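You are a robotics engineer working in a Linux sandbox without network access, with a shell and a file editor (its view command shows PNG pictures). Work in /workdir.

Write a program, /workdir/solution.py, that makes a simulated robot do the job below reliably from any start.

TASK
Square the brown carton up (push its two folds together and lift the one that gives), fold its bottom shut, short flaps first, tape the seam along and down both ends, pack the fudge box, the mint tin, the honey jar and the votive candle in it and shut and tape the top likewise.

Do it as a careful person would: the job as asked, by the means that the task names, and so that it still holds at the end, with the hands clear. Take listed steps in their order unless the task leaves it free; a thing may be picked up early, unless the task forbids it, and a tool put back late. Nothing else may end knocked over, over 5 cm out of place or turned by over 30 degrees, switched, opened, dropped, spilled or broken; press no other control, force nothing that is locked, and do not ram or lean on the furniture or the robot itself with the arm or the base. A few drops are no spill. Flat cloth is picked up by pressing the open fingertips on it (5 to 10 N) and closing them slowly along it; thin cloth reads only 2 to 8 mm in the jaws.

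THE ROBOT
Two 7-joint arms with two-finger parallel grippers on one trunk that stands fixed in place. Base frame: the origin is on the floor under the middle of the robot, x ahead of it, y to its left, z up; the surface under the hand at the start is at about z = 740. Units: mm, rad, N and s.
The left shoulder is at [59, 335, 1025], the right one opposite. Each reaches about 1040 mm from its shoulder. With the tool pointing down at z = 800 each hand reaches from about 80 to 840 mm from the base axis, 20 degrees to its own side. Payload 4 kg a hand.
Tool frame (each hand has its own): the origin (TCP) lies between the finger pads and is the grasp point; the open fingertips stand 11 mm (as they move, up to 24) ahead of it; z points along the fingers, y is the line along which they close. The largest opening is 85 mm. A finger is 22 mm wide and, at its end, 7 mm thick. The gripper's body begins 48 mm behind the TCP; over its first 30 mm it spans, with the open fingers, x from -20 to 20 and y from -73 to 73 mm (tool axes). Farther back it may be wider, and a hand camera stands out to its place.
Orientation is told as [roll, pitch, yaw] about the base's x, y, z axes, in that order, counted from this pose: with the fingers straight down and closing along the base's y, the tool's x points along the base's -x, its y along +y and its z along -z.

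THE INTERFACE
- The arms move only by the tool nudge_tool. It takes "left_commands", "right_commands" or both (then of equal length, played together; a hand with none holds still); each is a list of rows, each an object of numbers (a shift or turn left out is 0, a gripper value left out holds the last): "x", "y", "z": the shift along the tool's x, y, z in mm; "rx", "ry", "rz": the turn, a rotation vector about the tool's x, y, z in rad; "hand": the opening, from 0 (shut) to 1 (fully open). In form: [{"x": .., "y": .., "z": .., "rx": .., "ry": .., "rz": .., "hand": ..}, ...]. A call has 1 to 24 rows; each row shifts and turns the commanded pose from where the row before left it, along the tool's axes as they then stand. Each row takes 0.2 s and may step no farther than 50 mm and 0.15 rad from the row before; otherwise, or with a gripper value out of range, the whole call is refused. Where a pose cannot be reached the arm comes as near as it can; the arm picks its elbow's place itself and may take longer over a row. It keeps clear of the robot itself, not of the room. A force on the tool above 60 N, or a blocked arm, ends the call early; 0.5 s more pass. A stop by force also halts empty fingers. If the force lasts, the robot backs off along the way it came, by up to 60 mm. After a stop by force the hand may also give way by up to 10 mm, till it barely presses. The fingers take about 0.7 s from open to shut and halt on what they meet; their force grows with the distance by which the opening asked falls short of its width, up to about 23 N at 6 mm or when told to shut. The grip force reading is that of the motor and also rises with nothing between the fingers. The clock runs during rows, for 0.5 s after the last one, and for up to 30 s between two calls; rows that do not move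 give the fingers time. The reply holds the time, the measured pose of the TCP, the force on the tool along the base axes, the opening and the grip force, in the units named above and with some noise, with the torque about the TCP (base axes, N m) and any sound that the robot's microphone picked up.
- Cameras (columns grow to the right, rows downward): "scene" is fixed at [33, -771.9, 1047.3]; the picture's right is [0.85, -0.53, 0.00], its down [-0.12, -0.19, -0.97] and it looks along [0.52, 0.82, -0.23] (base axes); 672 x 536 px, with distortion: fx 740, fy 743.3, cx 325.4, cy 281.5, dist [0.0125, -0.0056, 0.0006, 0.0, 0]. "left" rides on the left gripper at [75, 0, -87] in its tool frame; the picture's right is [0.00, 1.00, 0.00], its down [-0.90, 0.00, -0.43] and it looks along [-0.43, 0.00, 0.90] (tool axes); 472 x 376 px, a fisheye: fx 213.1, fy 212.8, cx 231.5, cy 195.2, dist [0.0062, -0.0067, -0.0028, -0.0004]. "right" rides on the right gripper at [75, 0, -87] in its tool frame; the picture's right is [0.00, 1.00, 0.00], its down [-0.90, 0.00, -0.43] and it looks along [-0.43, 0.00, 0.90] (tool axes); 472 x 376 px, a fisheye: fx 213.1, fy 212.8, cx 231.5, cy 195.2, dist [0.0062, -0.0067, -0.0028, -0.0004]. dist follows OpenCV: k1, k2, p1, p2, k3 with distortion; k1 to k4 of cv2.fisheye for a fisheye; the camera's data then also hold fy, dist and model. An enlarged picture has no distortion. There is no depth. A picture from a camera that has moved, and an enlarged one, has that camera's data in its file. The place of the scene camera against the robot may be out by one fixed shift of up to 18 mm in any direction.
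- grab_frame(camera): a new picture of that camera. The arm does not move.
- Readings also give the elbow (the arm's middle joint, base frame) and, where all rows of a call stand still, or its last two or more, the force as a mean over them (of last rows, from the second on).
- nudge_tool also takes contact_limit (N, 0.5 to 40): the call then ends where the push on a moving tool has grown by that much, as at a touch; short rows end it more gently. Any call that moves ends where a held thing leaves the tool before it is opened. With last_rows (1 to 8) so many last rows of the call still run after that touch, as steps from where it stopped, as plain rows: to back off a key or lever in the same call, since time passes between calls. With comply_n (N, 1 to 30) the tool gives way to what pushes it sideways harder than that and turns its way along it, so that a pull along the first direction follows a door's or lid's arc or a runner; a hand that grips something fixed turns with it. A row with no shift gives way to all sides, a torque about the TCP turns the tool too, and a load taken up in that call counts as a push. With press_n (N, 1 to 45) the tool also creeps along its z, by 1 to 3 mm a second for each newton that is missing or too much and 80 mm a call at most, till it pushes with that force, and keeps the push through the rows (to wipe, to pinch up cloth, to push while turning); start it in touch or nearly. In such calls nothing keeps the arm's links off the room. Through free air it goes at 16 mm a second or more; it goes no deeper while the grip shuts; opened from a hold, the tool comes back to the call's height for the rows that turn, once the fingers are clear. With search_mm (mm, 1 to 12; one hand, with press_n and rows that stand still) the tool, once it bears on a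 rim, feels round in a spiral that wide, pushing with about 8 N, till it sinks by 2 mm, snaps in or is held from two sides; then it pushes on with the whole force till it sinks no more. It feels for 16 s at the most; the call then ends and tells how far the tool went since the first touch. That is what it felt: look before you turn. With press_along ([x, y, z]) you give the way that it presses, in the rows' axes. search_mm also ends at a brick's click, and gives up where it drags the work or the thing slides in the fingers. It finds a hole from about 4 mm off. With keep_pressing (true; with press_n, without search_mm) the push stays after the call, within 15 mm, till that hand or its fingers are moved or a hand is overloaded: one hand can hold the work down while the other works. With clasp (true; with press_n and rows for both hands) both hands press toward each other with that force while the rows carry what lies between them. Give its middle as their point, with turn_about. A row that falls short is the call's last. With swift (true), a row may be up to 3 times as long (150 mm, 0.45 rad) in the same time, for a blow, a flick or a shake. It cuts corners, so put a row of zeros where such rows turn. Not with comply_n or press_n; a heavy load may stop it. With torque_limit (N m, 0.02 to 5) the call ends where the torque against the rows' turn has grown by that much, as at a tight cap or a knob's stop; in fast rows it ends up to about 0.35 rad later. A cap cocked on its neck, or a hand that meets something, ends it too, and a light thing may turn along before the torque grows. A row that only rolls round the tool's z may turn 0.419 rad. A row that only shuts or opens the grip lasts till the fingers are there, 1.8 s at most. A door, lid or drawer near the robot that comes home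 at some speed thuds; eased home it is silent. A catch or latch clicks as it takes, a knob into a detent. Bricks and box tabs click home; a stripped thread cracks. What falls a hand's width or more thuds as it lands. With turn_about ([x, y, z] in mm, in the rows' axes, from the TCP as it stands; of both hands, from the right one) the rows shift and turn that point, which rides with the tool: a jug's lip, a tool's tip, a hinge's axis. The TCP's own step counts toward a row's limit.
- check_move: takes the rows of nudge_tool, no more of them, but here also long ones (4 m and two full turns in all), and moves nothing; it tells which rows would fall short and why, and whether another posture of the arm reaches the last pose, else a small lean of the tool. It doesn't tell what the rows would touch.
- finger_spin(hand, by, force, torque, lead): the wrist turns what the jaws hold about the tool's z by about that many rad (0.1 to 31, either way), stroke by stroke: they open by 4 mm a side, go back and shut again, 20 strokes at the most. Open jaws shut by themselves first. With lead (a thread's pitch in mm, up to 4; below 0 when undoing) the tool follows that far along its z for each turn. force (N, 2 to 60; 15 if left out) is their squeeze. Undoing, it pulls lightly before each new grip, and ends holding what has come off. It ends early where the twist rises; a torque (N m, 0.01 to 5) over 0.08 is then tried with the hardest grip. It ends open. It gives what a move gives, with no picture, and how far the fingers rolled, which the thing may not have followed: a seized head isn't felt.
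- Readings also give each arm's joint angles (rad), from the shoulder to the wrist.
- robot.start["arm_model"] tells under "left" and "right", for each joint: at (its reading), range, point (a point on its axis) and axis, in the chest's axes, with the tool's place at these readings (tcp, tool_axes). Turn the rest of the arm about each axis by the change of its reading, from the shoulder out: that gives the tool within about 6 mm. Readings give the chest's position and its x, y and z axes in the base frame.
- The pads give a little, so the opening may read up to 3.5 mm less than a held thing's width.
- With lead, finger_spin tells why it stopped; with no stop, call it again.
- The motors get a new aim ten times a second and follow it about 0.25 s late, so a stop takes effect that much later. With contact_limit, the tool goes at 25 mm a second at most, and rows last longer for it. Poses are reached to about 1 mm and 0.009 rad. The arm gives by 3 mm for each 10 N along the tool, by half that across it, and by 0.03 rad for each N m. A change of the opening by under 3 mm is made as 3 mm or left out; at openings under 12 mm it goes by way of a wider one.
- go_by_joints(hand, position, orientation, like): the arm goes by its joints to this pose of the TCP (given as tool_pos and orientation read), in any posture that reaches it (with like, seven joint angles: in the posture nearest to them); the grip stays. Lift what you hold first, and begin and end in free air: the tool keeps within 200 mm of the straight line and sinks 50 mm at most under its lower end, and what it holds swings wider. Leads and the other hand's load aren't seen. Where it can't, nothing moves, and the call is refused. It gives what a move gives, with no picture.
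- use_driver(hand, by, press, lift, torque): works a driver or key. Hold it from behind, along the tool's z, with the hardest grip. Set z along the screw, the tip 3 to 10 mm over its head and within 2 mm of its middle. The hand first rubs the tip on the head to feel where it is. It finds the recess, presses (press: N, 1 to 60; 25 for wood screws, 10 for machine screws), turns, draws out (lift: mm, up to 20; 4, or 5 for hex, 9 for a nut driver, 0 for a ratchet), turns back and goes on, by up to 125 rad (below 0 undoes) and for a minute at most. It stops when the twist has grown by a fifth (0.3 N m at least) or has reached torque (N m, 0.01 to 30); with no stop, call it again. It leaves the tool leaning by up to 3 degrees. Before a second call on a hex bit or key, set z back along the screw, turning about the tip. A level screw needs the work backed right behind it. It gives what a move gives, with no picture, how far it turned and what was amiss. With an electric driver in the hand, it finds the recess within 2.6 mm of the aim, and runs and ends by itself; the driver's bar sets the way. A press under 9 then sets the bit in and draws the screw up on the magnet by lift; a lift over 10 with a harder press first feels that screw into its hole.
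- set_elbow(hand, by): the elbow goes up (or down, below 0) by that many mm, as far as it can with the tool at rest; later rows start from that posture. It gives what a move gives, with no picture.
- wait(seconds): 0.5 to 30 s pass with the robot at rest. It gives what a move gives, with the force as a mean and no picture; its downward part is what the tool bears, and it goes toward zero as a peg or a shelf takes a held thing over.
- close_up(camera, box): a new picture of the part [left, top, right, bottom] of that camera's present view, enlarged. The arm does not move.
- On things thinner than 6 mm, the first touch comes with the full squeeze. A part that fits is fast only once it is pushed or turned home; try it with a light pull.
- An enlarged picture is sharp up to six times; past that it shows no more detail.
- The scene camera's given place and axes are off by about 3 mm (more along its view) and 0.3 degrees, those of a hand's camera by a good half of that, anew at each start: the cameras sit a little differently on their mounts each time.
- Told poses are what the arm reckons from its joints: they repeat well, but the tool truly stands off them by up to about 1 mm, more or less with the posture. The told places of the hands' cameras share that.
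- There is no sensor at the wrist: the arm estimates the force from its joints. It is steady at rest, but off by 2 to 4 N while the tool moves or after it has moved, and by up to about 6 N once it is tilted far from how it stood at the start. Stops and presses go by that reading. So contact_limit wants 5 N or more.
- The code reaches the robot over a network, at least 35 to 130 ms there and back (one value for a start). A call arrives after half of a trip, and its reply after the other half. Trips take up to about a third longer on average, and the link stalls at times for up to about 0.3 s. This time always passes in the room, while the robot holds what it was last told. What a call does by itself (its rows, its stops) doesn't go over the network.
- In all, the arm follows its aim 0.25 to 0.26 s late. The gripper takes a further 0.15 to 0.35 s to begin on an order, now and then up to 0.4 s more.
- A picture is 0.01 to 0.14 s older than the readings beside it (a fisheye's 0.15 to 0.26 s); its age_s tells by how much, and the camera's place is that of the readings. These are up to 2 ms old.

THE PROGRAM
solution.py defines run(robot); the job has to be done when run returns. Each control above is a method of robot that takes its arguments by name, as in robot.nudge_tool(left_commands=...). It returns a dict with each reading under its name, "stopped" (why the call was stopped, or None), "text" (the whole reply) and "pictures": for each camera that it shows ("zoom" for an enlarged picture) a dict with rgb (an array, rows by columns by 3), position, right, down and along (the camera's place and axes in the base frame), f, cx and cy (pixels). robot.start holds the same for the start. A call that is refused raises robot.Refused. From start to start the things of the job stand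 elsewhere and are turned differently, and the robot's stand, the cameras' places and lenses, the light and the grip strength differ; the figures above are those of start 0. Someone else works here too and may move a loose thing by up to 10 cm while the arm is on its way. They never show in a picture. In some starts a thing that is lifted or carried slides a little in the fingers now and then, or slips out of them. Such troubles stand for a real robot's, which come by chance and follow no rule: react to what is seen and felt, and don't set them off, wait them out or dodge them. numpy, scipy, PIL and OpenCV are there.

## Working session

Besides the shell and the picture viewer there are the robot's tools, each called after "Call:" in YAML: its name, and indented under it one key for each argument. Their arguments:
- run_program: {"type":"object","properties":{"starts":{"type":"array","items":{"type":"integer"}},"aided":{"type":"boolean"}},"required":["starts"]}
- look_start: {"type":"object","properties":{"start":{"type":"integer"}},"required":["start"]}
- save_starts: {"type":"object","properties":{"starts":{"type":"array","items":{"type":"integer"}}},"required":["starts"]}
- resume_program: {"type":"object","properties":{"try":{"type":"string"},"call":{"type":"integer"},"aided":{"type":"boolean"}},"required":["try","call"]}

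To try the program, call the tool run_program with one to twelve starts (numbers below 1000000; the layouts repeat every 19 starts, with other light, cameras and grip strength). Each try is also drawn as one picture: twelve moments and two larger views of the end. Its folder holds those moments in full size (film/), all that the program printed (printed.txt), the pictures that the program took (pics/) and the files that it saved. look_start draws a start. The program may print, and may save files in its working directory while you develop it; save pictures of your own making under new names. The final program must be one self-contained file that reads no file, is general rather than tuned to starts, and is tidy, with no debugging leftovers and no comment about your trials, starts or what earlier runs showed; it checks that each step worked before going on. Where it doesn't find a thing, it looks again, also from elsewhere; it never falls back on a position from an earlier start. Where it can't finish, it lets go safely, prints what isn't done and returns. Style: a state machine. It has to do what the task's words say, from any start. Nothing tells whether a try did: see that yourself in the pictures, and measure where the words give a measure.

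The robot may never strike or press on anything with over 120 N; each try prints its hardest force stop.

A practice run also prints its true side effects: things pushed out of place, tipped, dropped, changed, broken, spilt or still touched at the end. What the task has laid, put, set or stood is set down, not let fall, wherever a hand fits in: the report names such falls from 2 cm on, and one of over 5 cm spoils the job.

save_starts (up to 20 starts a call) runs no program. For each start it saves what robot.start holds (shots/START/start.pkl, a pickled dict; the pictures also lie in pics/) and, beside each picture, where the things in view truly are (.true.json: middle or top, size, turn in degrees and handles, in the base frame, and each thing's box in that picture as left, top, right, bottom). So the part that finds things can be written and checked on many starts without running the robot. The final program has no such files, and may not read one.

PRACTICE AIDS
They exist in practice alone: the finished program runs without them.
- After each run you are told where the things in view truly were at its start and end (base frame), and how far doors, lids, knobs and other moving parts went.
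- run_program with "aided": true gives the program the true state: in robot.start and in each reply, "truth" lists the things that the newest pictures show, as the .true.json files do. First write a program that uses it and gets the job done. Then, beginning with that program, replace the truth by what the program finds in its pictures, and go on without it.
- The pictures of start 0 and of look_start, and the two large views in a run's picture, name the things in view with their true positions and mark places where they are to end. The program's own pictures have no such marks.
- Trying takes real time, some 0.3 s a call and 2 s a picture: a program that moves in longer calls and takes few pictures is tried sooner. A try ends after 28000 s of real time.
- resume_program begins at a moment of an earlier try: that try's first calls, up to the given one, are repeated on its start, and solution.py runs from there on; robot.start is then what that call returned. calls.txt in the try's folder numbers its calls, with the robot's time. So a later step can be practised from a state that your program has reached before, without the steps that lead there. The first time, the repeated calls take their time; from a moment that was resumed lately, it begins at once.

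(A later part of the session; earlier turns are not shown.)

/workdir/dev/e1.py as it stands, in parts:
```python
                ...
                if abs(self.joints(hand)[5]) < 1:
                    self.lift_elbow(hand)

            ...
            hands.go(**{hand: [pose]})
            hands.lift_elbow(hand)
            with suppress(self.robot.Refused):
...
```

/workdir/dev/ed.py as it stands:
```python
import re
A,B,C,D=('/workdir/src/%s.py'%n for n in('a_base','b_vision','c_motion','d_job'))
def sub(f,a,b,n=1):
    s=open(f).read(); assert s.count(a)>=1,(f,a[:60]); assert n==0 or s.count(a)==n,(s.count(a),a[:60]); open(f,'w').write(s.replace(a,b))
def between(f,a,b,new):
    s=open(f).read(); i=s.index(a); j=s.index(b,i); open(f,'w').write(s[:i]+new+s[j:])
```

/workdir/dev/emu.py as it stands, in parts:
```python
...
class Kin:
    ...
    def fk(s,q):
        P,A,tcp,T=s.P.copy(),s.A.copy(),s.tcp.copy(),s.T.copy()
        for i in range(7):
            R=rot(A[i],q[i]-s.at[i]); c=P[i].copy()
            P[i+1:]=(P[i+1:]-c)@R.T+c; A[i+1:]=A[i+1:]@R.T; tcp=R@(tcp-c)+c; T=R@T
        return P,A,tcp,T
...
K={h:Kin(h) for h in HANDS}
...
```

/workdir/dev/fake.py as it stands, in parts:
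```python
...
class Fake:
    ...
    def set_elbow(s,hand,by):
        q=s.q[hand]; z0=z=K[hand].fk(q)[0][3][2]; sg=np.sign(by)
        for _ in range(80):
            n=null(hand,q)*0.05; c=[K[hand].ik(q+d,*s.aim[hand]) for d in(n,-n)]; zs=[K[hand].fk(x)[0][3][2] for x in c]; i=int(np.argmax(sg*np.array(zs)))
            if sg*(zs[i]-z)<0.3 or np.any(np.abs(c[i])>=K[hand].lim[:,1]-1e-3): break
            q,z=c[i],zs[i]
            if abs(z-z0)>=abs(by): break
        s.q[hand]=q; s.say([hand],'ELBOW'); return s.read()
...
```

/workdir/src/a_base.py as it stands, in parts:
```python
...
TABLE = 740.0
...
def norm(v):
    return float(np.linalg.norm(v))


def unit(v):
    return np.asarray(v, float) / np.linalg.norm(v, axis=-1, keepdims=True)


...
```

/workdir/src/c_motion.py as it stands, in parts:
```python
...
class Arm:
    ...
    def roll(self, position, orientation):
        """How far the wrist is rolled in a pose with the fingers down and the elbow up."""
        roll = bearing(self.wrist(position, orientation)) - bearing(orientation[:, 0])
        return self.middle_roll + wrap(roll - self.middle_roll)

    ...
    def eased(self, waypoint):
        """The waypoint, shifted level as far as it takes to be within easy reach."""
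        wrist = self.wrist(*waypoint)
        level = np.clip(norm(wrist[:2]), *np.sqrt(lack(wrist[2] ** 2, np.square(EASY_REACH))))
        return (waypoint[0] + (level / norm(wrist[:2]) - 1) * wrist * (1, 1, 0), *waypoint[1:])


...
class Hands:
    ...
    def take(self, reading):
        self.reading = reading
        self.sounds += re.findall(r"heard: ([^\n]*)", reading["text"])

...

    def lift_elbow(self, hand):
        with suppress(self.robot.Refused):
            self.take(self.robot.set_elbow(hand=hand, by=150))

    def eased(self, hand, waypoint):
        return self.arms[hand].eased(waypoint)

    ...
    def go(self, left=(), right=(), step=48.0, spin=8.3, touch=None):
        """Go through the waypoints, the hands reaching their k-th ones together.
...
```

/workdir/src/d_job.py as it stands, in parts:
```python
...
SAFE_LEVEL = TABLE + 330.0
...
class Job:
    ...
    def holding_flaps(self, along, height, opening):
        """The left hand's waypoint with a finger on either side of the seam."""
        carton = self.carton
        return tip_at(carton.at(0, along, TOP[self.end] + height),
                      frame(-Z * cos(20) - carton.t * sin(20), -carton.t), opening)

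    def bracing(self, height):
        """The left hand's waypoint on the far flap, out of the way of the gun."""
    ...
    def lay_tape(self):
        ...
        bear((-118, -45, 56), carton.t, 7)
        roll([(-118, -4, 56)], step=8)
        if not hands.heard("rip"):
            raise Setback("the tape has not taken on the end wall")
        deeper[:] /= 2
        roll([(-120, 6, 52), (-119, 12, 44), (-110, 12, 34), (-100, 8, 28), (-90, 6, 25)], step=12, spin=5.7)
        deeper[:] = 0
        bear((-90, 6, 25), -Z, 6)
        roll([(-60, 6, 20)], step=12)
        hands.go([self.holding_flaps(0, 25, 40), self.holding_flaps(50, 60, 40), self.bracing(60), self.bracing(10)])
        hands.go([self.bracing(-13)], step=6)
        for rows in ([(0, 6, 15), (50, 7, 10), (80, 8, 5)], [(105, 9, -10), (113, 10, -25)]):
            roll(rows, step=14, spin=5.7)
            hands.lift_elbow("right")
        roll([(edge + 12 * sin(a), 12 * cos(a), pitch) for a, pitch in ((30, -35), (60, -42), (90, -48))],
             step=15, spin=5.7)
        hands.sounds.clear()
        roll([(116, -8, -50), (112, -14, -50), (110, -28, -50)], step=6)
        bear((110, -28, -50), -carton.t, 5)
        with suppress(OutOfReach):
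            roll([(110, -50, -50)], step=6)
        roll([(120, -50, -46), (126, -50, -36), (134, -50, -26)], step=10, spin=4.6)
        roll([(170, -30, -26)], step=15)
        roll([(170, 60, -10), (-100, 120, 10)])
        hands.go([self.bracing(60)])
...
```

```bash
cd /workdir/dev; OMP_NUM_THREADS=1 python3 fake.py -v 4 2>&1 | grep -E "stand_up|t:(lay_tape|roll|tip_gun|measure|see_c)" | cut -c1-200; cat el.py; python3 el.py 64 | cut -c1-250
```

```text
b:stand_up:1227  L q[-0.2  0.  -0.4  2.  -0.5  1.   0.3] E[  68.  338. 1445.] R q[-0.1 -0.1  0.1  2.2 -0.5  1.1  0.7] E[  38. -334. 1445.]
b:stand_up:1227  L q[-0.4  0.2 -0.4  2.3 -1.2  0.9  1.4] E[ 133.  365. 1438.] R q[-0.4  0.3  0.3  2.2 -0.8  1.4  1.8] E[ 179. -392. 1423.]
b:stand_up:1227 ELBOW L q[-0.4  0.2 -0.4  2.3 -1.2  0.9  1.4] E[ 133.  365. 1438.]
b:stand_up:1227  L q[-0.3  0.8 -0.4  2.5 -1.8  1.1  2.7] E[ 345.  437. 1315.] R q[-0.8  0.8  0.2  2.  -0.8  1.8  2.3] E[ 276. -544. 1315.]
b:stand_up:1228  L q[-0.2  1.3 -0.3  2.4 -1.9  1.2  3. ] E[ 448.  422. 1158.] R q[-0.8  1.1  0.2  2.  -0.9  1.6  2.5] E[ 331. -592. 1212.]
b:stand_up:1231  L q[-0.3  1.  -0.6  1.9 -1.3  1.   0.5] E[ 408.  426. 1241.] R q[-0.3  1.   0.4  1.7 -1.   2.   0.7] E[ 403. -445. 1240.]
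b:stand_up:1232  L q[-0.3  1.1 -0.5  1.9 -1.3  1.   0.6] E[ 416.  434. 1223.] R q[-0.3  1.1  0.4  1.7 -1.   2.   0.7] E[ 410. -456. 1220.]
b:stand_up:1234  L q[-0.4  0.8 -0.6  2.  -1.2  1.2  0.3] E[ 320.  450. 1333.] R q[-0.6  0.8  0.2  1.5 -0.9  2.   0.4] E[ 320. -504. 1306.]
t:see_carton:1024  L q[ 0.9  0.6 -0.4  1.   0.2  1.5 -1.2] E[ 215.  138. 1365.]
t:see_carton:1024  L q[ 0.9  0.6 -0.4  1.   0.2  1.5 -1.2] E[ 214.  137. 1366.]
t:see_carton:1024  L q[ 0.9  0.6 -0.4  1.   0.2  1.5 -1.2] E[ 215.  138. 1365.]
t:see_carton:1024  L q[ 0.9  0.6 -0.4  1.   0.2  1.5 -1.2] E[ 215.  138. 1365.]
t:see_carton:1024  R q[ 0.5  0.  -0.1  1.9  0.   1.3 -0.6] E[  69. -331. 1445.]
t:see_carton:1024  R q[ 0.4  0.  -0.1  1.9  0.   1.3 -0.6] E[  69. -331. 1445.]
t:see_carton:1024  L q[ 1.1  0.6 -0.1  1.   0.   1.5 -1.1] E[ 183.  125. 1371.]
t:see_carton:1024  L q[ 1.   0.6 -0.1  1.   0.   1.5 -1.1] E[ 184.  125. 1371.]
t:tip_gun:1435  R q[ 1.   0.3  1.5  1.4 -0.3  1.8  0.6] E[ 149. -225. 1422.]
t:tip_gun:1435  R q[ 0.8  0.6  1.8  1.1 -0.7  2.  -0.9] E[ 251. -163. 1360.]
t:tip_gun:1436  L q[ 0.6  0.5 -0.2  0.9 -0.5  1.2 -0.7] E[ 224.  230. 1399.]
t:tip_gun:1437  L q[ 0.6  0.5 -0.2  1.2 -0.6  0.9 -0.5] E[ 236.  219. 1390.]
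t:tip_gun:1438  L q[ 0.4  0.4 -0.2  1.1 -0.6  1.2 -0.5] E[ 202.  269. 1416.]
t:see_carton:1024  L q[ 1.1  0.6 -0.   1.2  0.   1.3 -1.1] E[ 183.  113. 1363.]
t:measure_gun:1469  L q[ 0.6  0.3 -0.4  1.7 -0.8  0.6 -0.4] E[ 156.  276. 1431.] R q[ 0.5 -0.6  0.7  2.3  0.4  0.6 -0. ] E[-136. -450. 1377.]
t:lay_tape:1511  L q[ 0.6  0.6 -0.4  1.5  0.   0.8  0.6] E[ 257.  201. 1373.] R q[ 1.1 -1.4  1.7  2.1  0.4  0.7  0.3] E[-136. -698. 1084.]
t:lay_tape:1514  L q[ 0.6  0.7 -0.4  1.6  0.   0.6  0.7] E[ 287.  178. 1345.]
t:lay_tape:1518  R q[ 1.1 -1.4  1.8  2.2  0.4  0.6  0.3] E[-135. -698. 1090.]
t:lay_tape:1519  R q[ 1.1 -1.4  1.8  2.2  0.4  0.6  0.3] E[-133. -698. 1094.]
t:lay_tape:1520  R q[ 1.1 -1.4  1.8  2.2  0.4  0.6  0.3] E[-132. -698. 1095.]
t:lay_tape:1520  R q[ 1.1 -1.4  1.8  2.2  0.4  0.6  0.3] E[-131. -699. 1096.]
t:lay_tape:1520  R q[ 1.1 -1.4  1.8  2.2  0.4  0.5  0.3] E[-130. -699. 1097.]
t:lay_tape:1521  R q[ 1.  -1.3  1.7  2.2  0.3  0.6  0.2] E[-134. -690. 1125.]
t:lay_tape:1525  R q[ 0.8 -0.7  1.   2.4  0.2  0.4 -0. ] E[-115. -526. 1354.]
t:lay_tape:1527  R q[ 0.8 -0.7  1.   2.4  0.2  0.4 -0. ] E[-114. -531. 1351.]
t:lay_tape:1527  R q[ 0.8 -0.7  1.   2.5  0.2  0.4 -0. ] E[-112. -532. 1351.]
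t:lay_tape:1527  R q[ 0.8 -0.7  1.   2.5  0.2  0.3 -0. ] E[-110. -533. 1352.]
t:lay_tape:1528  R q[ 0.7 -0.5  0.7  2.5  0.1  0.3 -0.1] E[-101. -474. 1386.]
t:lay_tape:1529  L q[-0.1  1.2 -0.9  1.3 -0.1  1.   1.8] E[ 448.  376. 1181.]
t:lay_tape:1530  L q[-0.1  1.2 -0.9  1.3 -0.1  1.   1.8] E[ 454.  375. 1166.]
t:lay_tape:1532  R q[-0.4 -0.3 -1.   2.2  0.3  0.5 -1. ] E[ -78. -285. 1420.]
t:lay_tape:1533 ELBOW R q[ 0.2 -0.2 -0.6  2.2  0.8  0.6 -1.5] E[ -10. -355. 1439.]
t:lay_tape:1532  R q[ 0.8  0.6 -0.8  1.6  1.1  1.7 -1.6] E[ 216. -175. 1383.]
t:lay_tape:1533 ELBOW R q[ 1.2  0.4 -0.1  1.6  0.9  1.4 -1.5] E[ 123. -163. 1406.]
t:lay_tape:1534  R q[ 1.4  0.9 -0.1  1.1  1.   1.8 -1.2] E[ 136.   -9. 1286.]
t:lay_tape:1537  R q[ 1.4  0.9 -0.1  1.2  1.   1.7 -1.2] E[ 139.   -0. 1274.]
t:lay_tape:1538  R q[ 1.3  0.9 -0.1  1.2  1.   1.7 -1.2] E[ 139.   -2. 1277.]
t:lay_tape:1538  R q[ 1.3  0.9 -0.1  1.2  1.   1.7 -1.3] E[ 139.   -5. 1280.]
t:lay_tape:1538  R q[ 1.3  0.9 -0.1  1.2  1.   1.7 -1.3] E[ 140.   -7. 1282.]
t:lay_tape:1540  R q[ 1.3  0.9 -0.1  1.2  1.   1.7 -1.3] E[ 141.    0. 1272.]
t:lay_tape:1541  R q[ 1.3  0.6 -0.1  1.7  0.9  1.3 -1.6] E[ 134. -123. 1384.]
t:lay_tape:1542  R q[ 1.3  0.6 -0.1  1.5  0.9  1.4 -1.5] E[ 134. -107. 1374.]
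t:lay_tape:1543  R q[ 1.  -0.7  0.5  2.1  0.7  1.  -0.8] E[ -73. -573. 1342.]
t:lay_tape:1544  L q[-0.1  1.1 -1.   1.3 -0.2  1.1  1.8] E[ 434.  377. 1211.]
4/0 st(390 -160) arms=92@t:lay_tape:1537 llim=0@b:squeeze:1186 lj6=7@b:square_up:1170 rlim=0@b:stand_up:1234 rj6=22@t:pack:1694 ['joints l b reassess [-1.3  0.2 -0.7  1.6  0.1  1.5  0.6]', 'joints r b
import sys,re,glob
for r in sys.argv[1:]:
  for f in sorted(glob.glob('/workdir/runs/%03d_start*/log.txt'%int(r))):
    L=open(f).read().split('\n'); car=''; seg=[]
    def flush():
        if not seg: return
        left=[l for l in seg if ' L F' in l and 'lay_tape' in l]; 
        br=[l for l in left if re.search(r'L F\[\S+ \S+ (\d+)\]',l) and ' g0 ' in l and int(re.search(r'L F\[\S+ \S+ (-?\d+)\]',l)[1])>8]
        R=[l for l in seg if ' R F' in l]
        low=min(R,key=lambda l:-int(re.findall(r'E\[(\S+) (\S+) (\S+)\]',l)[-1][1]))
        g=lambda l:re.findall(r'q\[[^\]]*\] E\[[^\]]*\]',l)
        first=g(left[0])[0]
        print(f.split('/')[3],car,'L0',first.split(' E')[1],'L',g(br[0])[0] if br else None,'R',g(low)[-1],'meet' if any('meet' in l for l in seg) else '', 'short' if any('short by' in l for l in seg) else '')
    for l in L:
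        if l.startswith('STATE'):
            flush(); seg=[]; m=re.match(r'STATE \S+ (\S+) call \d+ carton \[(.*?)\]',l); car=m[1][0]+' '+' '.join('%d'%float(v) for v in m[2].split()[:2])
        elif 'lay_tape' in l or seg and 'TXT' in l: seg.append(l)
    flush()
064_start50 b 435 -262 L0 [328 147 1293] L q[0.0 1.4 -1.4 1.0 0.4 1.1 1.3] E[472 328 1109] R q[-1.5 -0.7 -2.5 1.5 0.7 1.3 -1.0] E[28 -63 1349]  
064_start50 t 442 -259 L0 [324 137 1289] L q[0.1 1.4 -1.1 0.8 0.1 1.2 1.6] E[473 280 1092] R q[1.0 0.8 -0.5 1.5 1.2 1.7 -1.5] E[241 -76 1308]  
064_start51 b 406 -265 L0 [227 105 1339] L None R q[-1.8 1.3 -1.4 1.5 0.1 1.1 0.4] E[-54 -721 1132]  
064_start51 b 407 -266 L0 [227 113 1344] L q[0.2 1.0 -0.6 1.2 -0.6 1.1 1.9] E[411 266 1248] R q[-1.5 -0.7 -2.6 1.5 0.7 1.4 -1.0] E[23 -69 1353]  
064_start51 t 409 -265 L0 [305 135 1306] L q[0.1 1.4 -1.1 1.1 0.1 1.0 1.6] E[472 308 1108] R q[-1.4 -1.6 -0.7 1.8 -1.2 1.6 0.4] E[-19 82 990]  
064_start52 b 391 -214 L0 [318 202 1332] L q[-0.1 1.4 -1.5 1.3 0.4 1.1 1.3] E[468 385 1115] R q[-1.4 -1.6 -0.8 1.3 -0.9 1.7 0.3] E[-34 80 1027]  
064_start52 t 385 -218 L0 [167 90 1354] L q[0.3 1.0 -0.2 1.3 -0.9 1.2 2.2] E[401 218 1244] R q[-1.3 -1.5 -0.7 1.8 -1.0 1.6 0.4] E[-48 76 1051] meet short
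064_start53 b 447 -192 L0 [344 218 1314] L q[-0.1 1.4 -1.5 1.2 0.5 1.2 1.3] E[470 395 1097] R q[-1.6 -0.8 -2.6 1.3 0.7 1.4 -0.9] E[44 -31 1321]  
064_start53 t 446 -193 L0 [372 217 1283] L q[-0.1 1.6 -1.5 1.1 0.6 1.2 1.4] E[478 374 1038] R q[-1.6 -0.9 -2.6 1.3 0.6 1.3 -1.0] E[48 9 1275]  
064_start54 b 417 -226 L0 [313 182 1327] L q[-0.1 1.3 -1.3 1.2 0.3 1.1 1.4] E[465 365 1135] R q[-1.4 -1.5 -0.8 1.3 -0.9 1.6 0.3] E[-35 80 1033]  
064_start55 b 439 -207 L0 [349 208 1305] L None R q[-0.8 0.8 0.6 1.7 -1.2 1.8 1.5] E[265 -545 1323]  
064_start56 b 433 -217 L0 [316 186 1326] L q[-0.1 1.3 -1.3 1.1 0.2 1.1 1.4] E[463 364 1140] R q[-1.4 -1.5 -0.8 1.3 -0.9 1.6 0.3] E[-25 82 1037]  
064_start58 b 439 -198 L0 [356 217 1301] L q[-0.1 1.5 -1.6 1.1 0.6 1.2 1.2] E[473 389 1079] R q[1.1 0.8 -0.4 1.3 1.2 1.8 -1.3] E[193 -76 1333]  
064_start58 t 446 -196 L0 [374 216 1281] L q[-0.1 1.6 -1.5 1.1 0.6 1.2 1.4] E[478 377 1032] R q[1.1 0.9 -0.5 1.3 1.2 1.7 -1.4] E[223 -44 1287]  
064_start59 b 423 -283 L0 [298 122 1303] L q[0.1 1.3 -1.2 1.1 0.2 1.0 1.4] E[462 312 1147] R q[-1.5 -0.6 -2.6 1.7 0.8 1.3 -1.1] E[25 -87 1367]  
064_start62 b 457 -247 L0 [297 137 1315] L q[0.1 1.2 -1.0 1.0 -0.1 1.1 1.6] E[455 310 1169] R q[-1.4 -1.5 -0.8 1.4 -0.9 1.5 0.4] E[-22 82 1043]  
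064_start62 t 467 -247 L0 [330 141 1286] L q[0.1 1.4 -1.1 0.8 0.1 1.3 1.6] E[472 279 1093] R q[-1.7 -0.9 -2.6 1.4 0.7 1.2 -1.0] E[79 -8 1296]  
064_start65 b 438 -202 L0 [374 215 1280] L q[-0.1 1.5 -1.7 1.2 0.7 1.2 1.1] E[477 385 1047] R q[-1.6 -0.7 -2.7 1.4 0.8 1.4 -1.0] E[43 -41 1331]  
064_start66 b 445 -172 L0 [296 218 1355] L q[-0.1 1.2 -1.2 1.2 0.1 1.1 1.6] E[451 396 1165] R q[-1.4 -1.5 -0.9 1.1 -0.9 1.6 0.1] E[-16 84 1040]  
064_start66 t 448 -169 L0 [374 244 1292] L q[-0.1 1.6 -1.5 1.1 0.6 1.2 1.4] E[475 397 1037] R q[1.2 0.9 -0.2 1.2 1.1 1.7 -1.2] E[180 -12 1273]  
```

```bash
cd /workdir; for s in 54 58; do grep -A1 -E "lay_tape|roll:" runs/064_start$s/log.txt | grep -E " R F|TXT" | head -34 | sed -E 's/ e\[[^]]*\] g[0-9]+//g; s/ C\(.*//' | cut -c1-220; echo; done
```

```text
 #93 t178 lay_tape:1495  L F[-0 0 -0] q[0.6 0.8 -0.8 1.0 0.4 1.2 0.3] E[313 182 1327] R F[0 -1 -0] q[-1.7 0.9 -0.8 1.6 -0.6 1.1 1.0] E[22 -661 1283] 
 #95 t184 lay_tape:1502  R F[1 -0 2] q[-1.7 0.9 -0.8 1.7 -0.6 1.1 1.0] E[18 -654 1291] 
 #96 t186 lay_tape:1503  R F[3 -8 0] q[-1.7 0.9 -0.8 1.8 -0.6 1.0 1.0] E[15 -646 1299]  
    TXT heard: rip
 #97 t188 lay_tape:1505  R F[3 -5 -1] q[-1.7 0.8 -0.9 1.8 -0.6 1.1 1.0] E[14 -623 1323]  
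    TXT heard: rip
 #98 t191 lay_tape:1509  R F[0 -2 6] q[-2.1 0.0 -1.2 2.0 -0.9 1.2 1.2] E[47 -333 1445]  
    TXT heard: rip
 #99 t193 lay_tape:1512  R F[0 -1 9] q[-2.1 -0.3 -1.0 2.1 -1.1 1.5 1.4] E[129 -204 1420]  
    TXT heard: rip
 #102 t200 lay_tape:1516  R F[0 -1 8] q[-1.7 -1.0 -0.5 2.1 -1.2 1.7 1.0] E[86 26 1248]  
    TXT heard: rip, rip, rip
 #103 t202 lay_tape:1517  R F[1 0 6] q[-1.5 -0.9 -0.6 2.1 -1.2 1.5 0.9] E[22 2 1280]  
    TXT right hand out of reach, approached as far as the arm can: row 1
 #104 t205 lay_tape:1516  R F[-3 1 3] q[-1.4 -1.3 -0.7 1.7 -1.0 1.6 0.5] E[-21 72 1117]  
    TXT heard: rip
 #105 t206 lay_tape:1517  R F[-2 -0 2] q[-1.3 -1.3 -0.7 1.7 -1.0 1.5 0.5] E[-41 63 1135]  
    TXT right hand out of reach, approached as far as the arm can: row 1
 #106 t208 lay_tape:1518  R F[0 -1 1] q[-1.4 -1.5 -0.8 1.3 -0.9 1.6 0.3] E[-35 80 1033] 
 #107 t210 lay_tape:1521  R F[0 4 3] q[-1.3 -1.6 -0.8 1.4 -0.9 1.6 0.3] E[-43 78 1004]  
    TXT heard: rip
 #108 t212 lay_tape:1524  R F[-0 4 2] q[-1.3 -1.6 -0.8 1.5 -0.9 1.5 0.3] E[-47 75 987]  
    TXT heard: rip
 #109 t214 lay_tape:1525  R F[0 -1 1] q[-1.3 -1.4 -0.8 1.7 -1.0 1.5 0.4] E[-55 71 1081] 
 #110 t216 lay_tape:1526  R F[-0 0 1] q[-1.3 -1.4 -0.8 1.6 -1.0 1.5 0.3] E[-47 72 1089] 
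 #111 t219 lay_tape:1527  R F[-0 0 0] q[-1.6 -0.3 -0.5 1.7 -0.9 1.5 1.0] E[54 -189 1421]  
    TXT heard: snap
 #113 t223 return_gun:1430  R F[-0 2 -0] q[-0.9 0.5 -0.8 0.9 0.4 1.8 0.3] E[183 -500 1390] 

 #92 t182 lay_tape:1495  L F[-0 -0 1] q[0.4 0.9 -1.1 1.1 0.7 1.2 0.2] E[356 217 1301] R F[1 -1 -1] q[-0.7 0.8 0.6 1.8 -1.3 1.8 1.5] E[275 -536 1322] 
 #94 t188 lay_tape:1502  R F[-1 1 0] q[-0.7 0.8 0.6 1.8 -1.3 1.8 1.5] E[274 -527 1329] 
 #95 t190 lay_tape:1503  R F[0 -9 1] q[-0.7 0.7 0.6 1.9 -1.3 1.7 1.6] E[270 -516 1339]  
    TXT heard: rip
 #96 t191 lay_tape:1505  R F[-0 -8 -1] q[-0.7 0.6 0.6 1.9 -1.2 1.7 1.5] E[251 -495 1362]  
    TXT heard: rip
 #97 t195 lay_tape:1509  R F[-0 0 0] q[-0.2 -0.1 0.6 2.1 -1.0 1.1 1.1] E[38 -331 1445]  
    TXT heard: rip
 #98 t196 lay_tape:1511  R F[0 1 6] q[-0.2 -0.1 0.6 2.1 -1.0 1.1 1.2] E[40 -332 1445]  
    TXT heard: rip
 #99 t198 lay_tape:1512  R F[-0 -0 6] q[-0.2 -0.2 0.4 2.1 -0.9 0.9 0.9] E[-19 -323 1438]  
    TXT heard: rip
 #102 t206 lay_tape:1516  R F[-0 1 4] q[-0.5 -0.4 -0.7 2.0 -0.3 0.6 -0.1] E[-87 -265 1414]  
    TXT heard: rip, rip, rip
 #103 t208 lay_tape:1517  R F[-1 1 -0] q[0.1 -0.3 -0.3 2.0 0.2 0.6 -0.6] E[-56 -350 1429]  
    TXT right hand out of reach, approached as far as the arm can: row 1
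 #104 t211 lay_tape:1516  R F[-1 2 -0] q[0.5 0.4 -1.0 1.6 1.2 1.6 -1.4] E[200 -259 1415]  
    TXT heard: rip
 #105 t212 lay_tape:1517  R F[-2 2 -0] q[0.8 0.3 -0.5 1.6 1.0 1.5 -1.3] E[144 -249 1429]  
    TXT right hand out of reach, approached as far as the arm can: row 1
 #106 t215 lay_tape:1518  R F[-2 3 -0] q[1.1 0.7 -0.4 1.2 1.2 1.8 -1.1] E[185 -87 1345] 
 #107 t217 lay_tape:1521  R F[-1 8 -0] q[1.1 0.7 -0.4 1.3 1.2 1.8 -1.2] E[190 -82 1339]  
    TXT heard: rip
 #108 t219 lay_tape:1524  R F[-1 8 1] q[1.1 0.8 -0.4 1.3 1.2 1.8 -1.3] E[193 -76 1333]  
    TXT heard: rip
 #109 t221 lay_tape:1525  R F[-1 2 0] q[0.9 0.4 -0.5 1.6 1.1 1.5 -1.4] E[166 -208 1413] 
 #110 t222 lay_tape:1526  R F[-1 1 -1] q[1.0 0.5 -0.5 1.5 1.1 1.5 -1.4] E[171 -184 1403] 
 #111 t225 lay_tape:1527  R F[0 1 1] q[0.7 -0.4 0.7 1.7 0.1 1.0 0.0] E[-72 -450 1406]  
    TXT heard: snap
 #113 t229 return_gun:1430  R F[-1 2 2] q[2.1 -0.6 2.0 1.0 0.5 1.9 0.2] E[180 -509 1386] 
 #341 t647 lay_tape:1495  L F[-1 -1 -1] q[0.4 0.9 -1.1 1.2 0.7 1.1 0.2] E[374 216 1281] R F[1 -1 -1] q[-1.4 0.9 -0.4 1.8 -0.9 1.1 1.4] E[108 -654 1289] 
    TXT stopped in row 18 (left hand): the held thing left the tool; the commanded pose is now the measured one
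 #344 t654 lay_tape:1498  L F[0 5 20] q[0.4 1.0 -1.0 1.3 0.8 0.9 0.2] E[393 213 1254] R F[-0 0 1] q[-1.4 0.9 -0.4 1.8 -0.9 1.1 1.4] E[108 -656 1287] 
 #345 t655 lay_tape:1502  R F[-1 1 0] q[-1.4 0.9 -0.4 1.9 -0.9 1.1 1.4] E[108 -650 1294] 
```

```bash
cd /workdir/dev; cat > t.py <<'EOF'
from fake import *
for q in ([-1.7,0.8,-0.9,1.8,-0.6,1.1,1.0],[-2.1,0,-1.2,2.0,-0.9,1.2,1.2],[-2.1,-0.3,-1.0,2.1,-1.1,1.5,1.4],[-1.7,-1.0,-0.5,2.1,-1.2,1.7,1.0],[-1.4,-1.3,-0.7,1.7,-1.0,1.6,0.5],[-1.4,-1.5,-0.8,1.3,-0.9,1.6,0.3]):
    P,A,p,R=K['right'].fk(np.array(q)); print('E',P[3].round(),'W',P[5].round(),'tcp',p.round(),'z',R[:,2]*10)
    s=P[1]; w=P[5]; u=unit(w-s); c=s+u*((P[3]-s)@u); r=norm(P[3]-c); up=unit(Z-u*u[2]); print('   top',(c+up*r).round(),'angle',math.degrees(math.atan2((P[3]-c)@np.cross(u,up),(P[3]-c)@up)))
EOF
python3 t.py
```

```text
E [  14. -625. 1321.] W [ 245. -733. 1139.] tcp [ 437. -526. 1012.] z [ 6.2  6.7 -4.1]
   top [ 156. -543. 1373.] angle 35.87458953652792
E [  55. -320. 1446.] W [ 237. -540. 1315.] tcp [ 432. -421. 1105.] z [ 6.3  3.8 -6.8]
   top [  51. -323. 1446.] angle -0.8254116013855239
E [ 118. -214. 1425.] W [ 226. -488. 1315.] tcp [ 423. -361. 1113.] z [ 6.3  4.1 -6.5]
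   top [  17. -291. 1442.] angle -24.435366100992457
E [ 100.   24. 1250.] W [ 201. -252. 1362.] tcp [ 413. -226. 1139.] z [ 6.9  0.8 -7.2]
   top [ -73. -396. 1420.] angle -106.1973176266275
E [ -16.   69. 1133.] W [ 204.    4. 1348.] tcp [ 399.  -71. 1120.] z [ 6.3 -2.4 -7.4]
   top [  82. -270. 1440.] angle -121.84041701293137
E [ -19.   83. 1050.] W [ 188.  189. 1262.] tcp [ 415.   48. 1105.] z [ 7.3 -4.5 -5.1]
   top [ 115.  -97. 1370.] angle -127.07813921682784
```

```bash
cd /workdir; grep -n -B6 -A3 "meet" runs/064_start52/log.txt | sed -E 's/ e\[[^]]*\] g[0-9]+//g; s/ C\(.*//' | cut -c1-330 | head -40; grep -l "meet" runs/0[4-6]*/log.txt
```

```text
376-    TXT right hand out of reach, approached as far as the arm can: row 1
377- #314 t606 lay_tape:1516  R F[0 1 10] q[-1.3 -1.5 -0.7 1.8 -1.0 1.6 0.4] E[-48 76 1051]  
378-    TXT heard: rip
379- #315 t608 lay_tape:1517  R F[0 1 8] q[-1.3 -1.4 -0.8 1.8 -1.0 1.5 0.4] E[-69 68 1072]  
380-    TXT right hand out of reach, approached as far as the arm can: row 1
381- #316 t610 lay_tape:1518  R F[0 1 -2] q[-1.3 -1.6 -0.9 1.4 -0.9 1.6 0.2] E[-51 75 992]  
382:    TXT right hand out of reach, approached as far as the arm can: row 9 (row 9: the arm would meet the other arm; short by 4.0 mm and 0.017 rad)
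383- #318 t612 lay_tape:1518  L F[1 4 16] q[0.3 1.0 -0.2 1.3 -0.9 1.2 2.2] E[401 218 1244] 
384- #319 t613 lay_tape:1521  R F[1 3 -2] q[-1.3 -1.6 -0.9 1.4 -0.9 1.6 0.2] E[-50 75 994]  
385:    TXT right hand out of reach, approached as far as the arm can: row 1 (row 1: the arm would meet the other arm; short by 5.0 mm and 0.017 rad)
386- #321 t615 lay_tape:1521  L F[1 4 17] q[0.3 1.0 -0.2 1.3 -0.9 1.2 2.2] E[401 218 1245] R F[1 3 -3] q[-1.3 -1.6 -0.9 1.4 -0.9 1.6 0.2] E[-51 75 993]  
387:    TXT right hand out of reach, approached as far as the arm can: row 1 (row 1: the arm would meet the other arm; short by 11.0 mm and 0.035 rad)
388:SETBACK OutOfReach('right hand out of reach, approached as far as the arm can: row 1 (row 1: the arm would meet the other arm; short by 11.0 mm and 0.035 rad)')
389- #323 t617 rise:938  R F[1 1 -4] q[-1.4 -1.5 -0.8 1.2 -0.8 1.7 0.2] E[-34 80 1047]  
390:    TXT right hand out of reach, approached as far as the arm can: row 4 (row 4: the arm would meet the other arm; short by 12.0 mm and 0.0 rad)
391- #324 t618 rise:940  R F[1 0 -3] q[-1.4 -1.5 -0.8 1.2 -0.8 1.7 0.2] E[-34 80 1047]  
392:    TXT right hand out of reach, approached as far as the arm can: row 1 (row 1: the arm would meet the other arm; short by 13.0 mm and 0.017 rad)
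runs/053_start26/log.txt
runs/064_start52/log.txt
```

```bash
cd /workdir/dev; cat > t.py <<'EOF'
from fake import *
def segs(h,q):
    P,A,t,R=K[h].fk(np.array(q)); return dict(up=(P[1],P[3]),fore=(P[3],P[5]),hand=(P[5],P[5]+(t-P[5])*.7))
u=np.linspace(0,1,30)[:,None]
def dist(ql,qr):
    L,R=segs('left',ql),segs('right',qr); o={}
    for a,(p,q) in L.items():
        for b,(r,s) in R.items(): o[a,b]=round(np.linalg.norm((p+(q-p)*u)[:,None]-(r+(s-r)*u)[None],axis=2).min())
    return sorted(o.items(),key=lambda x:x[1])[:3],R['fore'][1].round()
print(dist([0.3,1.0,-0.2,1.3,-0.9,1.2,2.2],[-1.3,-1.6,-0.9,1.4,-0.9,1.6,0.2]))
print(dist([-0.1,1.4,-1.5,1.3,0.4,1.1,1.3],[-1.4,-1.6,-0.8,1.3,-0.9,1.7,0.3]))
print(dist([-0.1,1.2,-1.2,1.2,0.1,1.1,1.6],[-1.4,-1.5,-0.9,1.1,-0.9,1.6,0.1]))
print(dist([-0.1,1.6,-1.5,1.1,0.6,1.2,1.4],[1.2,0.9,-0.2,1.2,1.1,1.7,-1.2]))
EOF
python3 t.py; grep -n -B3 -A1 "meet" ../runs/053_start26/log.txt | cut -c1-300 | head -20
```

```text
([(('up', 'hand'), 117), (('up', 'fore'), 123), (('fore', 'hand'), 210)], array([ 162.,  196., 1193.]))
([(('up', 'fore'), 205), (('up', 'hand'), 214), (('hand', 'hand'), 218)], array([ 184.,  210., 1212.]))
([(('up', 'hand'), 165), (('up', 'fore'), 178), (('fore', 'hand'), 208)], array([ 179.,  249., 1228.]))
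([(('up', 'fore'), 154), (('up', 'hand'), 154), (('fore', 'hand'), 222)], array([ 221.,  247., 1134.]))
369- #311 t588 lay_tape:1344  R F[0 -1 -1] e[-0 -0 0] g22 q[-1.6 -0.9 -2.4 1.2 0.5 1.4 -0.8]  y0 t90 bt=90 ft=90 lt=92 rt=90
370-    MOVED fudge box [ 413. -185.  761.] [ 416. -186.  761.] yaw 92.0 tilt 3
371- #312 t592 lay_tape:1347  R F[1 4 0] e[-2 6 10] g22 q[-1.7 -0.9 -2.8 1.2 0.8 1.5 -1.0]  y0 t90 bt=90 ft=90 lt=92 rt=90 
372:    TXT right hand out of reach, approached as far as the arm can: row 7 (row 7: the arm would meet the other arm; short by 5.0 mm and 0.0 rad) 
373-    TXT heard: rip
374:SETBACK OutOfReach('right hand out of reach, approached as far as the arm can: row 7 (row 7: the arm would meet the other arm; short by 5.0 mm and 0.0 rad)')
375- #314 t594 rise:872  R F[0 -2 -4] e[2 -2 -1] g22 q[-1.7 -0.9 -2.5 1.0 0.6 1.6 -0.7]  y0 t90 bt=90 ft=90 lt=92 rt=90 
```

```bash
cd /workdir/dev; cat > e2.py <<'EOF'
from ed import *
between(C,'    def lift_elbow(self, hand):','    def eased(self, hand, waypoint):\n        return self.arms','''    def elbow_to(self, hand, height=math.inf):
        """Swing an elbow towards that height, or to the top; one order takes it only part of the way."""
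        for _ in range(3):
            before = self.reading[hand + "_elbow"][2]
            with suppress(self.robot.Refused):
                self.take(self.robot.set_elbow(hand=hand, by=float(np.clip(height - before, -150, 150))))
            if abs(self.reading[hand + "_elbow"][2] - before) < 12:
                return

''')
sub(C,'self.lift_elbow(hand)','self.elbow_to(hand)')
sub(D,'hands.lift_elbow(hand)','hands.elbow_to(hand)')
sub(D,'''        roll([(-60, 6, 20)], step=12)
        hands.go([self.holding_flaps(0, 25, 40), self.holding_flaps(50, 60, 40), self.bracing(60), self.bracing(10)])
        hands.go([self.bracing(-13)], step=6)
        for rows in ([(0, 6, 15), (50, 7, 10), (80, 8, 5)], [(105, 9, -10), (113, 10, -25)]):
            roll(rows, step=14, spin=5.7)
            hands.lift_elbow("right")
''','''        roll([(-60, 6, 20)], step=12)
        hands.go([self.holding_flaps(0, 25, 40), self.holding_flaps(50, 60, 40), self.bracing(60), self.bracing(10)])
        if hands.reading["left_elbow"][2] > SAFE_LEVEL + 40:
            hands.elbow_to("left", SAFE_LEVEL + 10)
        hands.go([self.bracing(-13)], step=6)
        for rows in ([(0, 6, 15)], [(50, 7, 10), (80, 8, 5)], [(105, 9, -10), (113, 10, -25)]):
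            hands.elbow_to("right")
            roll(rows, step=14, spin=5.7)
''')
EOF
python3 e2.py; OMP_NUM_THREADS=1 python3 fake.py 2>&1 | cut -c1-400
```

```text
0/0 st(440 -200) arms=135@t:lay_tape:1544 llim=4@t:tip_gun:1441 lj6=11@b:square_up:1175 rlim=0@b:stand_up:1239 rj6=38@t:fold_long:1311 ['joints r b fold_long', 'joints r b check_tape', 'joints r t check_tape'] []
1/0 st(440 -200) arms=129@t:lay_tape:1544 llim=4@t:tip_gun:1441 rlim=0@b:stand_up:1239 rj6=30@b:square_up:1169 ['joints r b fold_long', 'joints r b check_tape', 'joints r t check_tape'] []
2/0 st(420 -280) llim=0@b:tip_gun:1441 lj6=29@b:carry:1212 rlim=0@b:stand_up:1239 rj6=3@t:pack:1701 ['joints r b check_tape', 'joints r t check_tape'] []
3/0 st(440 -200) arms=132@t:lay_tape:1544 llim=4@t:tip_gun:1441 lj6=1@b:square_up:1175 rlim=0@b:stand_up:1239 rj6=38@t:lay_tape:1540 ['joints r b fold_long', 'joints r b check_tape', 'joints r t check_tape'] []
4/0 st(390 -160) arms=116@t:lay_tape:1547 llim=0@b:squeeze:1191 lj6=7@b:square_up:1175 rlim=0@b:stand_up:1239 rj6=22@t:pack:1701 ['joints l b reassess', 'joints r b check_tape', 'joints r t fold_long', 'joints r t check_tape'] []
5/0 st(450 -250) llim=2@t:tip_gun:1441 lj6=20@b:square_up:1175 rlim=0@b:stand_up:1236 rj6=5@t:pack:1701 ['joints r b check_tape', 'joints r t check_tape'] []
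6/0 st(440 -200) arms=136@t:lay_tape:1544 llim=4@b:tip_gun:1441 lj6=21@b:square_up:1175 rlim=0@b:stand_up:1239 rj6=38@t:fold_long:1311 ['joints r b fold_long', 'joints r b check_tape', 'joints r t check_tape'] []
7/0 st(440 -200) arms=129@t:lay_tape:1544 llim=4@t:tip_gun:1441 rlim=0@b:stand_up:1239 rj6=33@b:square_up:1169 ['joints r b fold_long', 'joints r b check_tape', 'joints r t check_tape'] []
8/0 st(440 -200) arms=135@t:lay_tape:1544 llim=4@t:tip_gun:1441 lj6=5@b:square_up:1175 rlim=0@b:stand_up:1239 rj6=15@t:pack:1705 ['joints r b fold_long', 'joints r b check_tape', 'joints r t check_tape'] []
9/0 st(440 -170) arms=129@t:lay_tape:1547 llim=4@t:tip_gun:1441 lj6=43@t:pick:1655 rlim=0@b:fold_long:1308 rj6=31@t:lay_tape:1540 ['joints r b fold_long', 'joints r b check_tape', 'joints r t check_tape'] []
10/0 st(440 -190) arms=134@t:lay_tape:1547 llim=4@t:tip_gun:1441 rlim=0@b:stand_up:1239 rj6=35@t:lay_tape:1540 ['joints r b fold_long'] []
11/0 st(430 -240) llim=0@b:square_up:1173 lj6=2@b:square_up:1173 rlim=0@b:stand_up:1236 rj6=0@t:pack:1701 ['joints r b check_tape', 'joints r t check_tape'] []
12/0 st(440 -260) llim=1@b:tip_gun:1441 lj6=31@b:square_up:1175 rlim=0@b:stand_up:1239 rj6=1@t:pack:1705 ['joints r b check_tape', 'joints r t check_tape'] []
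13/0 st(410 -270) llim=0@b:tip_gun:1441 lj6=0@b:squeeze:1191 rlim=0@b:stand_up:1236 rj6=2@t:pack:1701 ['joints r b check_tape', 'joints r t check_tape'] []
14/0 st(390 -220) llim=0@b:untwist:987 lj6=0@b:square_up:1173 rlim=0@b:stand_up:1236 rj6=43@b:feel_down:1410 ['joints l b reassess', 'joints r b check_tape', 'joints r t check_tape'] []
15/0 st(440 -200) arms=143@t:lay_tape:1547 llim=3@t:tip_gun:1441 lj6=17@b:square_up:1175 rlim=0@b:stand_up:1239 rj6=38@t:lay_tape:1540 ['joints r b fold_long', 'joints r b check_tape', 'joints r t check_tape'] []
16/0 st(420 -230) llim=2@t:tip_gun:1441 lj6=23@b:square_up:1175 rlim=0@b:stand_up:1239 rj6=1@t:pack:1705 ['joints r b check_tape', 'joints r t check_tape'] []
17/0 st(440 -210) arms=141@t:lay_tape:1544 llim=4@t:tip_gun:1441 lj6=15@t:pick:1655 rlim=0@b:stand_up:1239 rj6=8@t:pack:1701 ['joints r b check_tape', 'joints r t check_tape'] []
18/0 st(440 -220) arms=146@t:lay_tape:1544 llim=3@b:tip_gun:1441 lj6=36@b:square_up:1175 rlim=0@b:stand_up:1239 rj6=6@t:pack:1701 ['joints r b check_tape', 'joints r t check_tape'] []
```

```bash
cd /workdir/dev; OMP_NUM_THREADS=1 python3 fake.py -v 1 2>&1 | grep -E "t:(lay_tape)" | tail -22| cut -c1-200
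```

```text
t:lay_tape:1533  R q[-1.4 -0.1 -0.7  2.3 -1.2  0.8  1.4] E[  42. -273. 1441.]
t:lay_tape:1534  L q[-0.   1.4 -1.2  1.   0.2  1.2  1.6] E[ 473.  349. 1104.]
t:lay_tape:1537  L q[-0.   1.4 -1.2  1.   0.2  1.2  1.6] E[ 475.  349. 1090.]
t:lay_tape:1539 ELBOW R q[-1.4 -0.1 -0.7  2.3 -1.2  0.8  1.4] E[  42. -273. 1441.]
t:lay_tape:1540  R q[-1.3 -0.4 -0.8  2.4 -1.3  0.8  1.2] E[   7. -173. 1412.]
t:lay_tape:1539 ELBOW R q[-0.5 -0.3 -0.3  2.4 -1.1  0.5  1. ] E[ -34. -280. 1432.]
t:lay_tape:1539 ELBOW R q[-0.5 -0.3 -0.3  2.4 -1.1  0.5  1. ] E[ -34. -280. 1432.]
t:lay_tape:1540  R q[-0.9 -0.5 -1.1  2.2 -0.8  0.5  0.3] E[ -73. -166. 1389.]
t:lay_tape:1539 ELBOW R q[-0.1 -0.2 -0.7  2.2  0.6  0.4 -1.1] E[ -14. -329. 1439.]
t:lay_tape:1539 ELBOW R q[-0.1 -0.2 -0.7  2.2  0.6  0.4 -1.1] E[ -14. -329. 1439.]
t:lay_tape:1540  R q[ 0.6  0.6 -0.9  1.7  1.2  1.6 -1.6] E[ 247. -217. 1384.]
t:lay_tape:1541  R q[ 1.   1.  -0.7  1.2  1.4  2.  -1.3] E[ 262.  -55. 1271.]
t:lay_tape:1544  R q[ 1.   1.  -0.7  1.3  1.4  1.9 -1.4] E[ 270.  -48. 1256.]
t:lay_tape:1545  R q[ 0.9  1.  -0.7  1.3  1.4  1.9 -1.4] E[ 271.  -50. 1258.]
t:lay_tape:1545  R q[ 0.9  1.  -0.7  1.3  1.4  1.9 -1.4] E[ 272.  -53. 1260.]
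t:lay_tape:1545  R q[ 0.9  1.  -0.7  1.3  1.4  1.9 -1.4] E[ 273.  -56. 1262.]
t:lay_tape:1547  R q[ 0.9  1.  -0.7  1.3  1.4  1.9 -1.4] E[ 277.  -49. 1251.]
t:lay_tape:1548  R q[ 0.6  0.7 -0.9  1.7  1.3  1.6 -1.7] E[ 275. -180. 1354.]
t:lay_tape:1549  R q[ 0.7  0.7 -0.9  1.6  1.3  1.7 -1.7] E[ 272. -159. 1346.]
t:lay_tape:1550  R q[ 0.3 -0.4  0.5  2.  -0.2  0.7  0.3] E[ -88. -379. 1416.]
t:lay_tape:1551  L q[-0.   1.3 -1.2  1.   0.2  1.2  1.5] E[ 466.  348. 1133.]
1/0 st(440 -200) arms=129@t:lay_tape:1544 llim=4@t:tip_gun:1441 rlim=0@b:stand_up:1239 rj6=30@b:square_up:1169 ['joints r b fold_long [ 0.2  0.1  1.   1.6 -0.1  1.5  0.9]', 'joints r b check_tape [ 1.
```

```bash
cd /workdir/dev; cat > e3.py <<'EOF'
from ed import *
sub(D,'''        if hands.reading["left_elbow"][2] > SAFE_LEVEL + 40:
            hands.elbow_to("left", SAFE_LEVEL + 10)
        hands.go([self.bracing(-13)], step=6)
        for rows in ([(0, 6, 15)], [(50, 7, 10), (80, 8, 5)], [(105, 9, -10), (113, 10, -25)]):
            hands.elbow_to("right")
            roll(rows, step=14, spin=5.7)
''','''        hands.elbow_to("left", TABLE + 300)
        hands.elbow_to("right")
        hands.go([self.bracing(-13)], step=6)
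        for rows in ([(0, 6, 15)], [(50, 7, 10), (80, 8, 5)], [(105, 9, -10), (113, 10, -25)]):
            roll(rows, step=14, spin=5.7)
            hands.elbow_to("right")
''')
sub(C,'''            before = self.reading[hand + "_elbow"][2]
            with suppress''','''            before = self.reading[hand + "_elbow"][2]
            if abs(height - before) < 12:
                return
            with suppress''')
EOF
python3 e3.py; OMP_NUM_THREADS=1 python3 fake.py 0 1 4 9 10 18 2 13 2>&1 | cut -c1-400
```

```text
0/0 st(440 -200) arms=147@t:lay_tape:1549 llim=4@t:tip_gun:1443 lj6=11@b:square_up:1177 rlim=0@b:stand_up:1241 rj6=38@t:fold_long:1313 ['joints r b fold_long', 'joints r b check_tape', 'joints r t check_tape'] []
1/0 st(440 -200) arms=147@t:lay_tape:1549 llim=4@t:tip_gun:1443 rlim=0@b:stand_up:1241 rj6=30@b:square_up:1171 ['joints r b fold_long', 'joints r b check_tape', 'joints r t check_tape'] []
4/0 st(390 -160) arms=125@t:lay_tape:1549 llim=0@b:squeeze:1193 lj6=7@b:square_up:1177 rlim=0@b:stand_up:1241 rj6=22@t:pack:1703 ['joints l b reassess', 'joints r b check_tape', 'joints r t fold_long', 'joints r t check_tape'] []
9/0 st(440 -170) arms=129@t:lay_tape:1549 llim=4@t:tip_gun:1443 lj6=43@t:pick:1657 rlim=0@b:fold_long:1310 rj6=31@t:lay_tape:1541 ['joints r b fold_long', 'joints r b check_tape', 'joints r t check_tape'] []
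10/0 st(440 -190) arms=141@t:lay_tape:1549 llim=4@t:tip_gun:1443 rlim=0@b:stand_up:1241 rj6=35@t:lay_tape:1541 ['joints r b fold_long', 'joints r b check_tape', 'joints r t check_tape'] []
18/0 st(440 -220) llim=3@b:tip_gun:1443 lj6=36@b:square_up:1177 rlim=0@b:stand_up:1241 rj6=6@t:pack:1703 ['joints r b check_tape', 'joints r t check_tape'] []
2/0 st(420 -280) llim=0@b:tip_gun:1443 lj6=29@b:carry:1214 rlim=0@b:stand_up:1241 rj6=3@t:pack:1703 ['joints r b check_tape', 'joints r t check_tape'] []
13/0 st(410 -270) llim=0@b:tip_gun:1443 lj6=0@b:squeeze:1193 rlim=0@b:stand_up:1238 rj6=2@t:pack:1703 ['joints r b check_tape', 'joints r t check_tape'] []
```

```bash
cd /workdir/dev; python3 -c "import scipy; print(scipy.__version__)"; grep -E "STATE|SETBACK|LAID" ../runs/064_start56/log.txt | tail -22 | cut -c1-200; ls ../runs/064_start56/v_2[4-9]*; grep -E "STATE|SETBACK|LAID" ../runs/064_start65/log.txt | tail -22 | cut -c1-200
```

```text
1.16.1
STATE pack top call 240 carton [ 439.7 -221.2    0.1] station [ 440. -220.    0.]
SETBACK Setback('the mint tin is not where it was')
STATE pack top call 248 carton [ 439.7 -221.2    0.1] station [ 440. -220.    0.]
STATE seek_good top call 248 carton [ 439.7 -221.2    0.1] station [ 440. -220.    0.]
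STATE pack top call 264 carton [ 439.7 -221.2    0.1] station [ 440. -220.    0.]
SETBACK Setback('the mint tin is not where it was')
STATE pack top call 272 carton [ 439.7 -221.2    0.1] station [ 440. -220.    0.]
STATE seek_good top call 272 carton [ 439.7 -221.2    0.1] station [ 440. -220.    0.]
STATE pack top call 284 carton [ 439.7 -221.2    0.1] station [ 440. -220.    0.]
SETBACK Setback('the mint tin is not where it was')
STATE pack top call 292 carton [ 439.7 -221.2    0.1] station [ 440. -220.    0.]
STATE seek_good top call 292 carton [ 439.7 -221.2    0.1] station [ 440. -220.    0.]
STATE pack top call 304 carton [ 439.7 -221.2    0.1] station [ 440. -220.    0.]
SETBACK Setback('the mint tin is not where it was')
STATE pack top call 312 carton [ 439.7 -221.2    0.1] station [ 440. -220.    0.]
STATE seek_good top call 312 carton [ 439.7 -221.2    0.1] station [ 440. -220.    0.]
STATE pack top call 328 carton [ 439.7 -221.2    0.1] station [ 440. -220.    0.]
SETBACK Setback('the mint tin is not where it was')
STATE pack top call 336 carton [ 439.7 -221.2    0.1] station [ 440. -220.    0.]
STATE seek_good top call 336 carton [ 439.7 -221.2    0.1] station [ 440. -220.    0.]
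STATE pack top call 352 carton [ 439.7 -221.2    0.1] station [ 440. -220.    0.]
SETBACK Setback('the mint tin is not where it was')
../runs/064_start56/v_245_right.pkl
../runs/064_start56/v_252_left.pkl
../runs/064_start56/v_252_right.pkl
../runs/064_start56/v_256_left.pkl
../runs/064_start56/v_256_right.pkl
../runs/064_start56/v_260_left.pkl
../runs/064_start56/v_260_right.pkl
../runs/064_start56/v_264_left.pkl
../runs/064_start56/v_264_right.pkl
../runs/064_start56/v_269_right.pkl
../runs/064_start56/v_276_left.pkl
../runs/064_start56/v_276_right.pkl
../runs/064_start56/v_280_left.pkl
../runs/064_start56/v_280_right.pkl
../runs/064_start56/v_284_left.pkl
../runs/064_start56/v_284_right.pkl
../runs/064_start56/v_289_right.pkl
../runs/064_start56/v_296_left.pkl
../runs/064_start56/v_296_right.pkl
STATE fold_long bottom call 52 carton [ 440.  -201.8   -0.3] station [ 440. -200.    0.]
STATE spot_gun bottom call 66 carton [ 438.  -202.4    4.8] station [ 440. -200.    0.]
STATE tape bottom call 69 carton [ 438.  -202.4    4.8] station [ 440. -200.    0.]
STATE check_tape bottom call 120 carton [ 438.7 -202.8    4.6] station [ 440. -200.    0.]
STATE turn_over bottom call 129 carton [ 440.9 -203.8    5.4] station [ 440. -200.    0.]
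STATE check_open top call 143 carton [ 440. -200.    0.] station [ 440. -200.    0.]
STATE pack top call 146 carton [ 440.5 -200.1   -0.4] station [ 440. -200.    0.]
SETBACK Setback('the fudge box slipped out of the left hand')
STATE pack top call 165 carton [ 440.5 -200.1   -0.4] station [ 440. -200.    0.]
SETBACK Setback('the fudge box is not where it was')
STATE pack top call 173 carton [ 440.5 -200.1   -0.4] station [ 440. -200.    0.]
STATE seek_good top call 173 carton [ 440.5 -200.1   -0.4] station [ 440. -200.    0.]
STATE pack top call 177 carton [ 440.5 -200.1   -0.4] station [ 440. -200.    0.]
SETBACK Setback('the fingers met something at the fudge box')
STATE pack top call 186 carton [ 440.5 -200.1   -0.4] station [ 440. -200.    0.]
SETBACK Setback('the fingers met something at the fudge box')
STATE pack top call 195 carton [ 440.5 -200.1   -0.4] station [ 440. -200.    0.]
SETBACK Setback('the fingers met something at the fudge box')
STATE pack top call 204 carton [ 440.5 -200.1   -0.4] station [ 440. -200.    0.]
SETBACK Setback('the fingers met something at the fudge box')
STATE pack top call 213 carton [ 440.5 -200.1   -0.4] station [ 440. -200.    0.]
SETBACK Setback('the fingers met something at the fudge box')
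```

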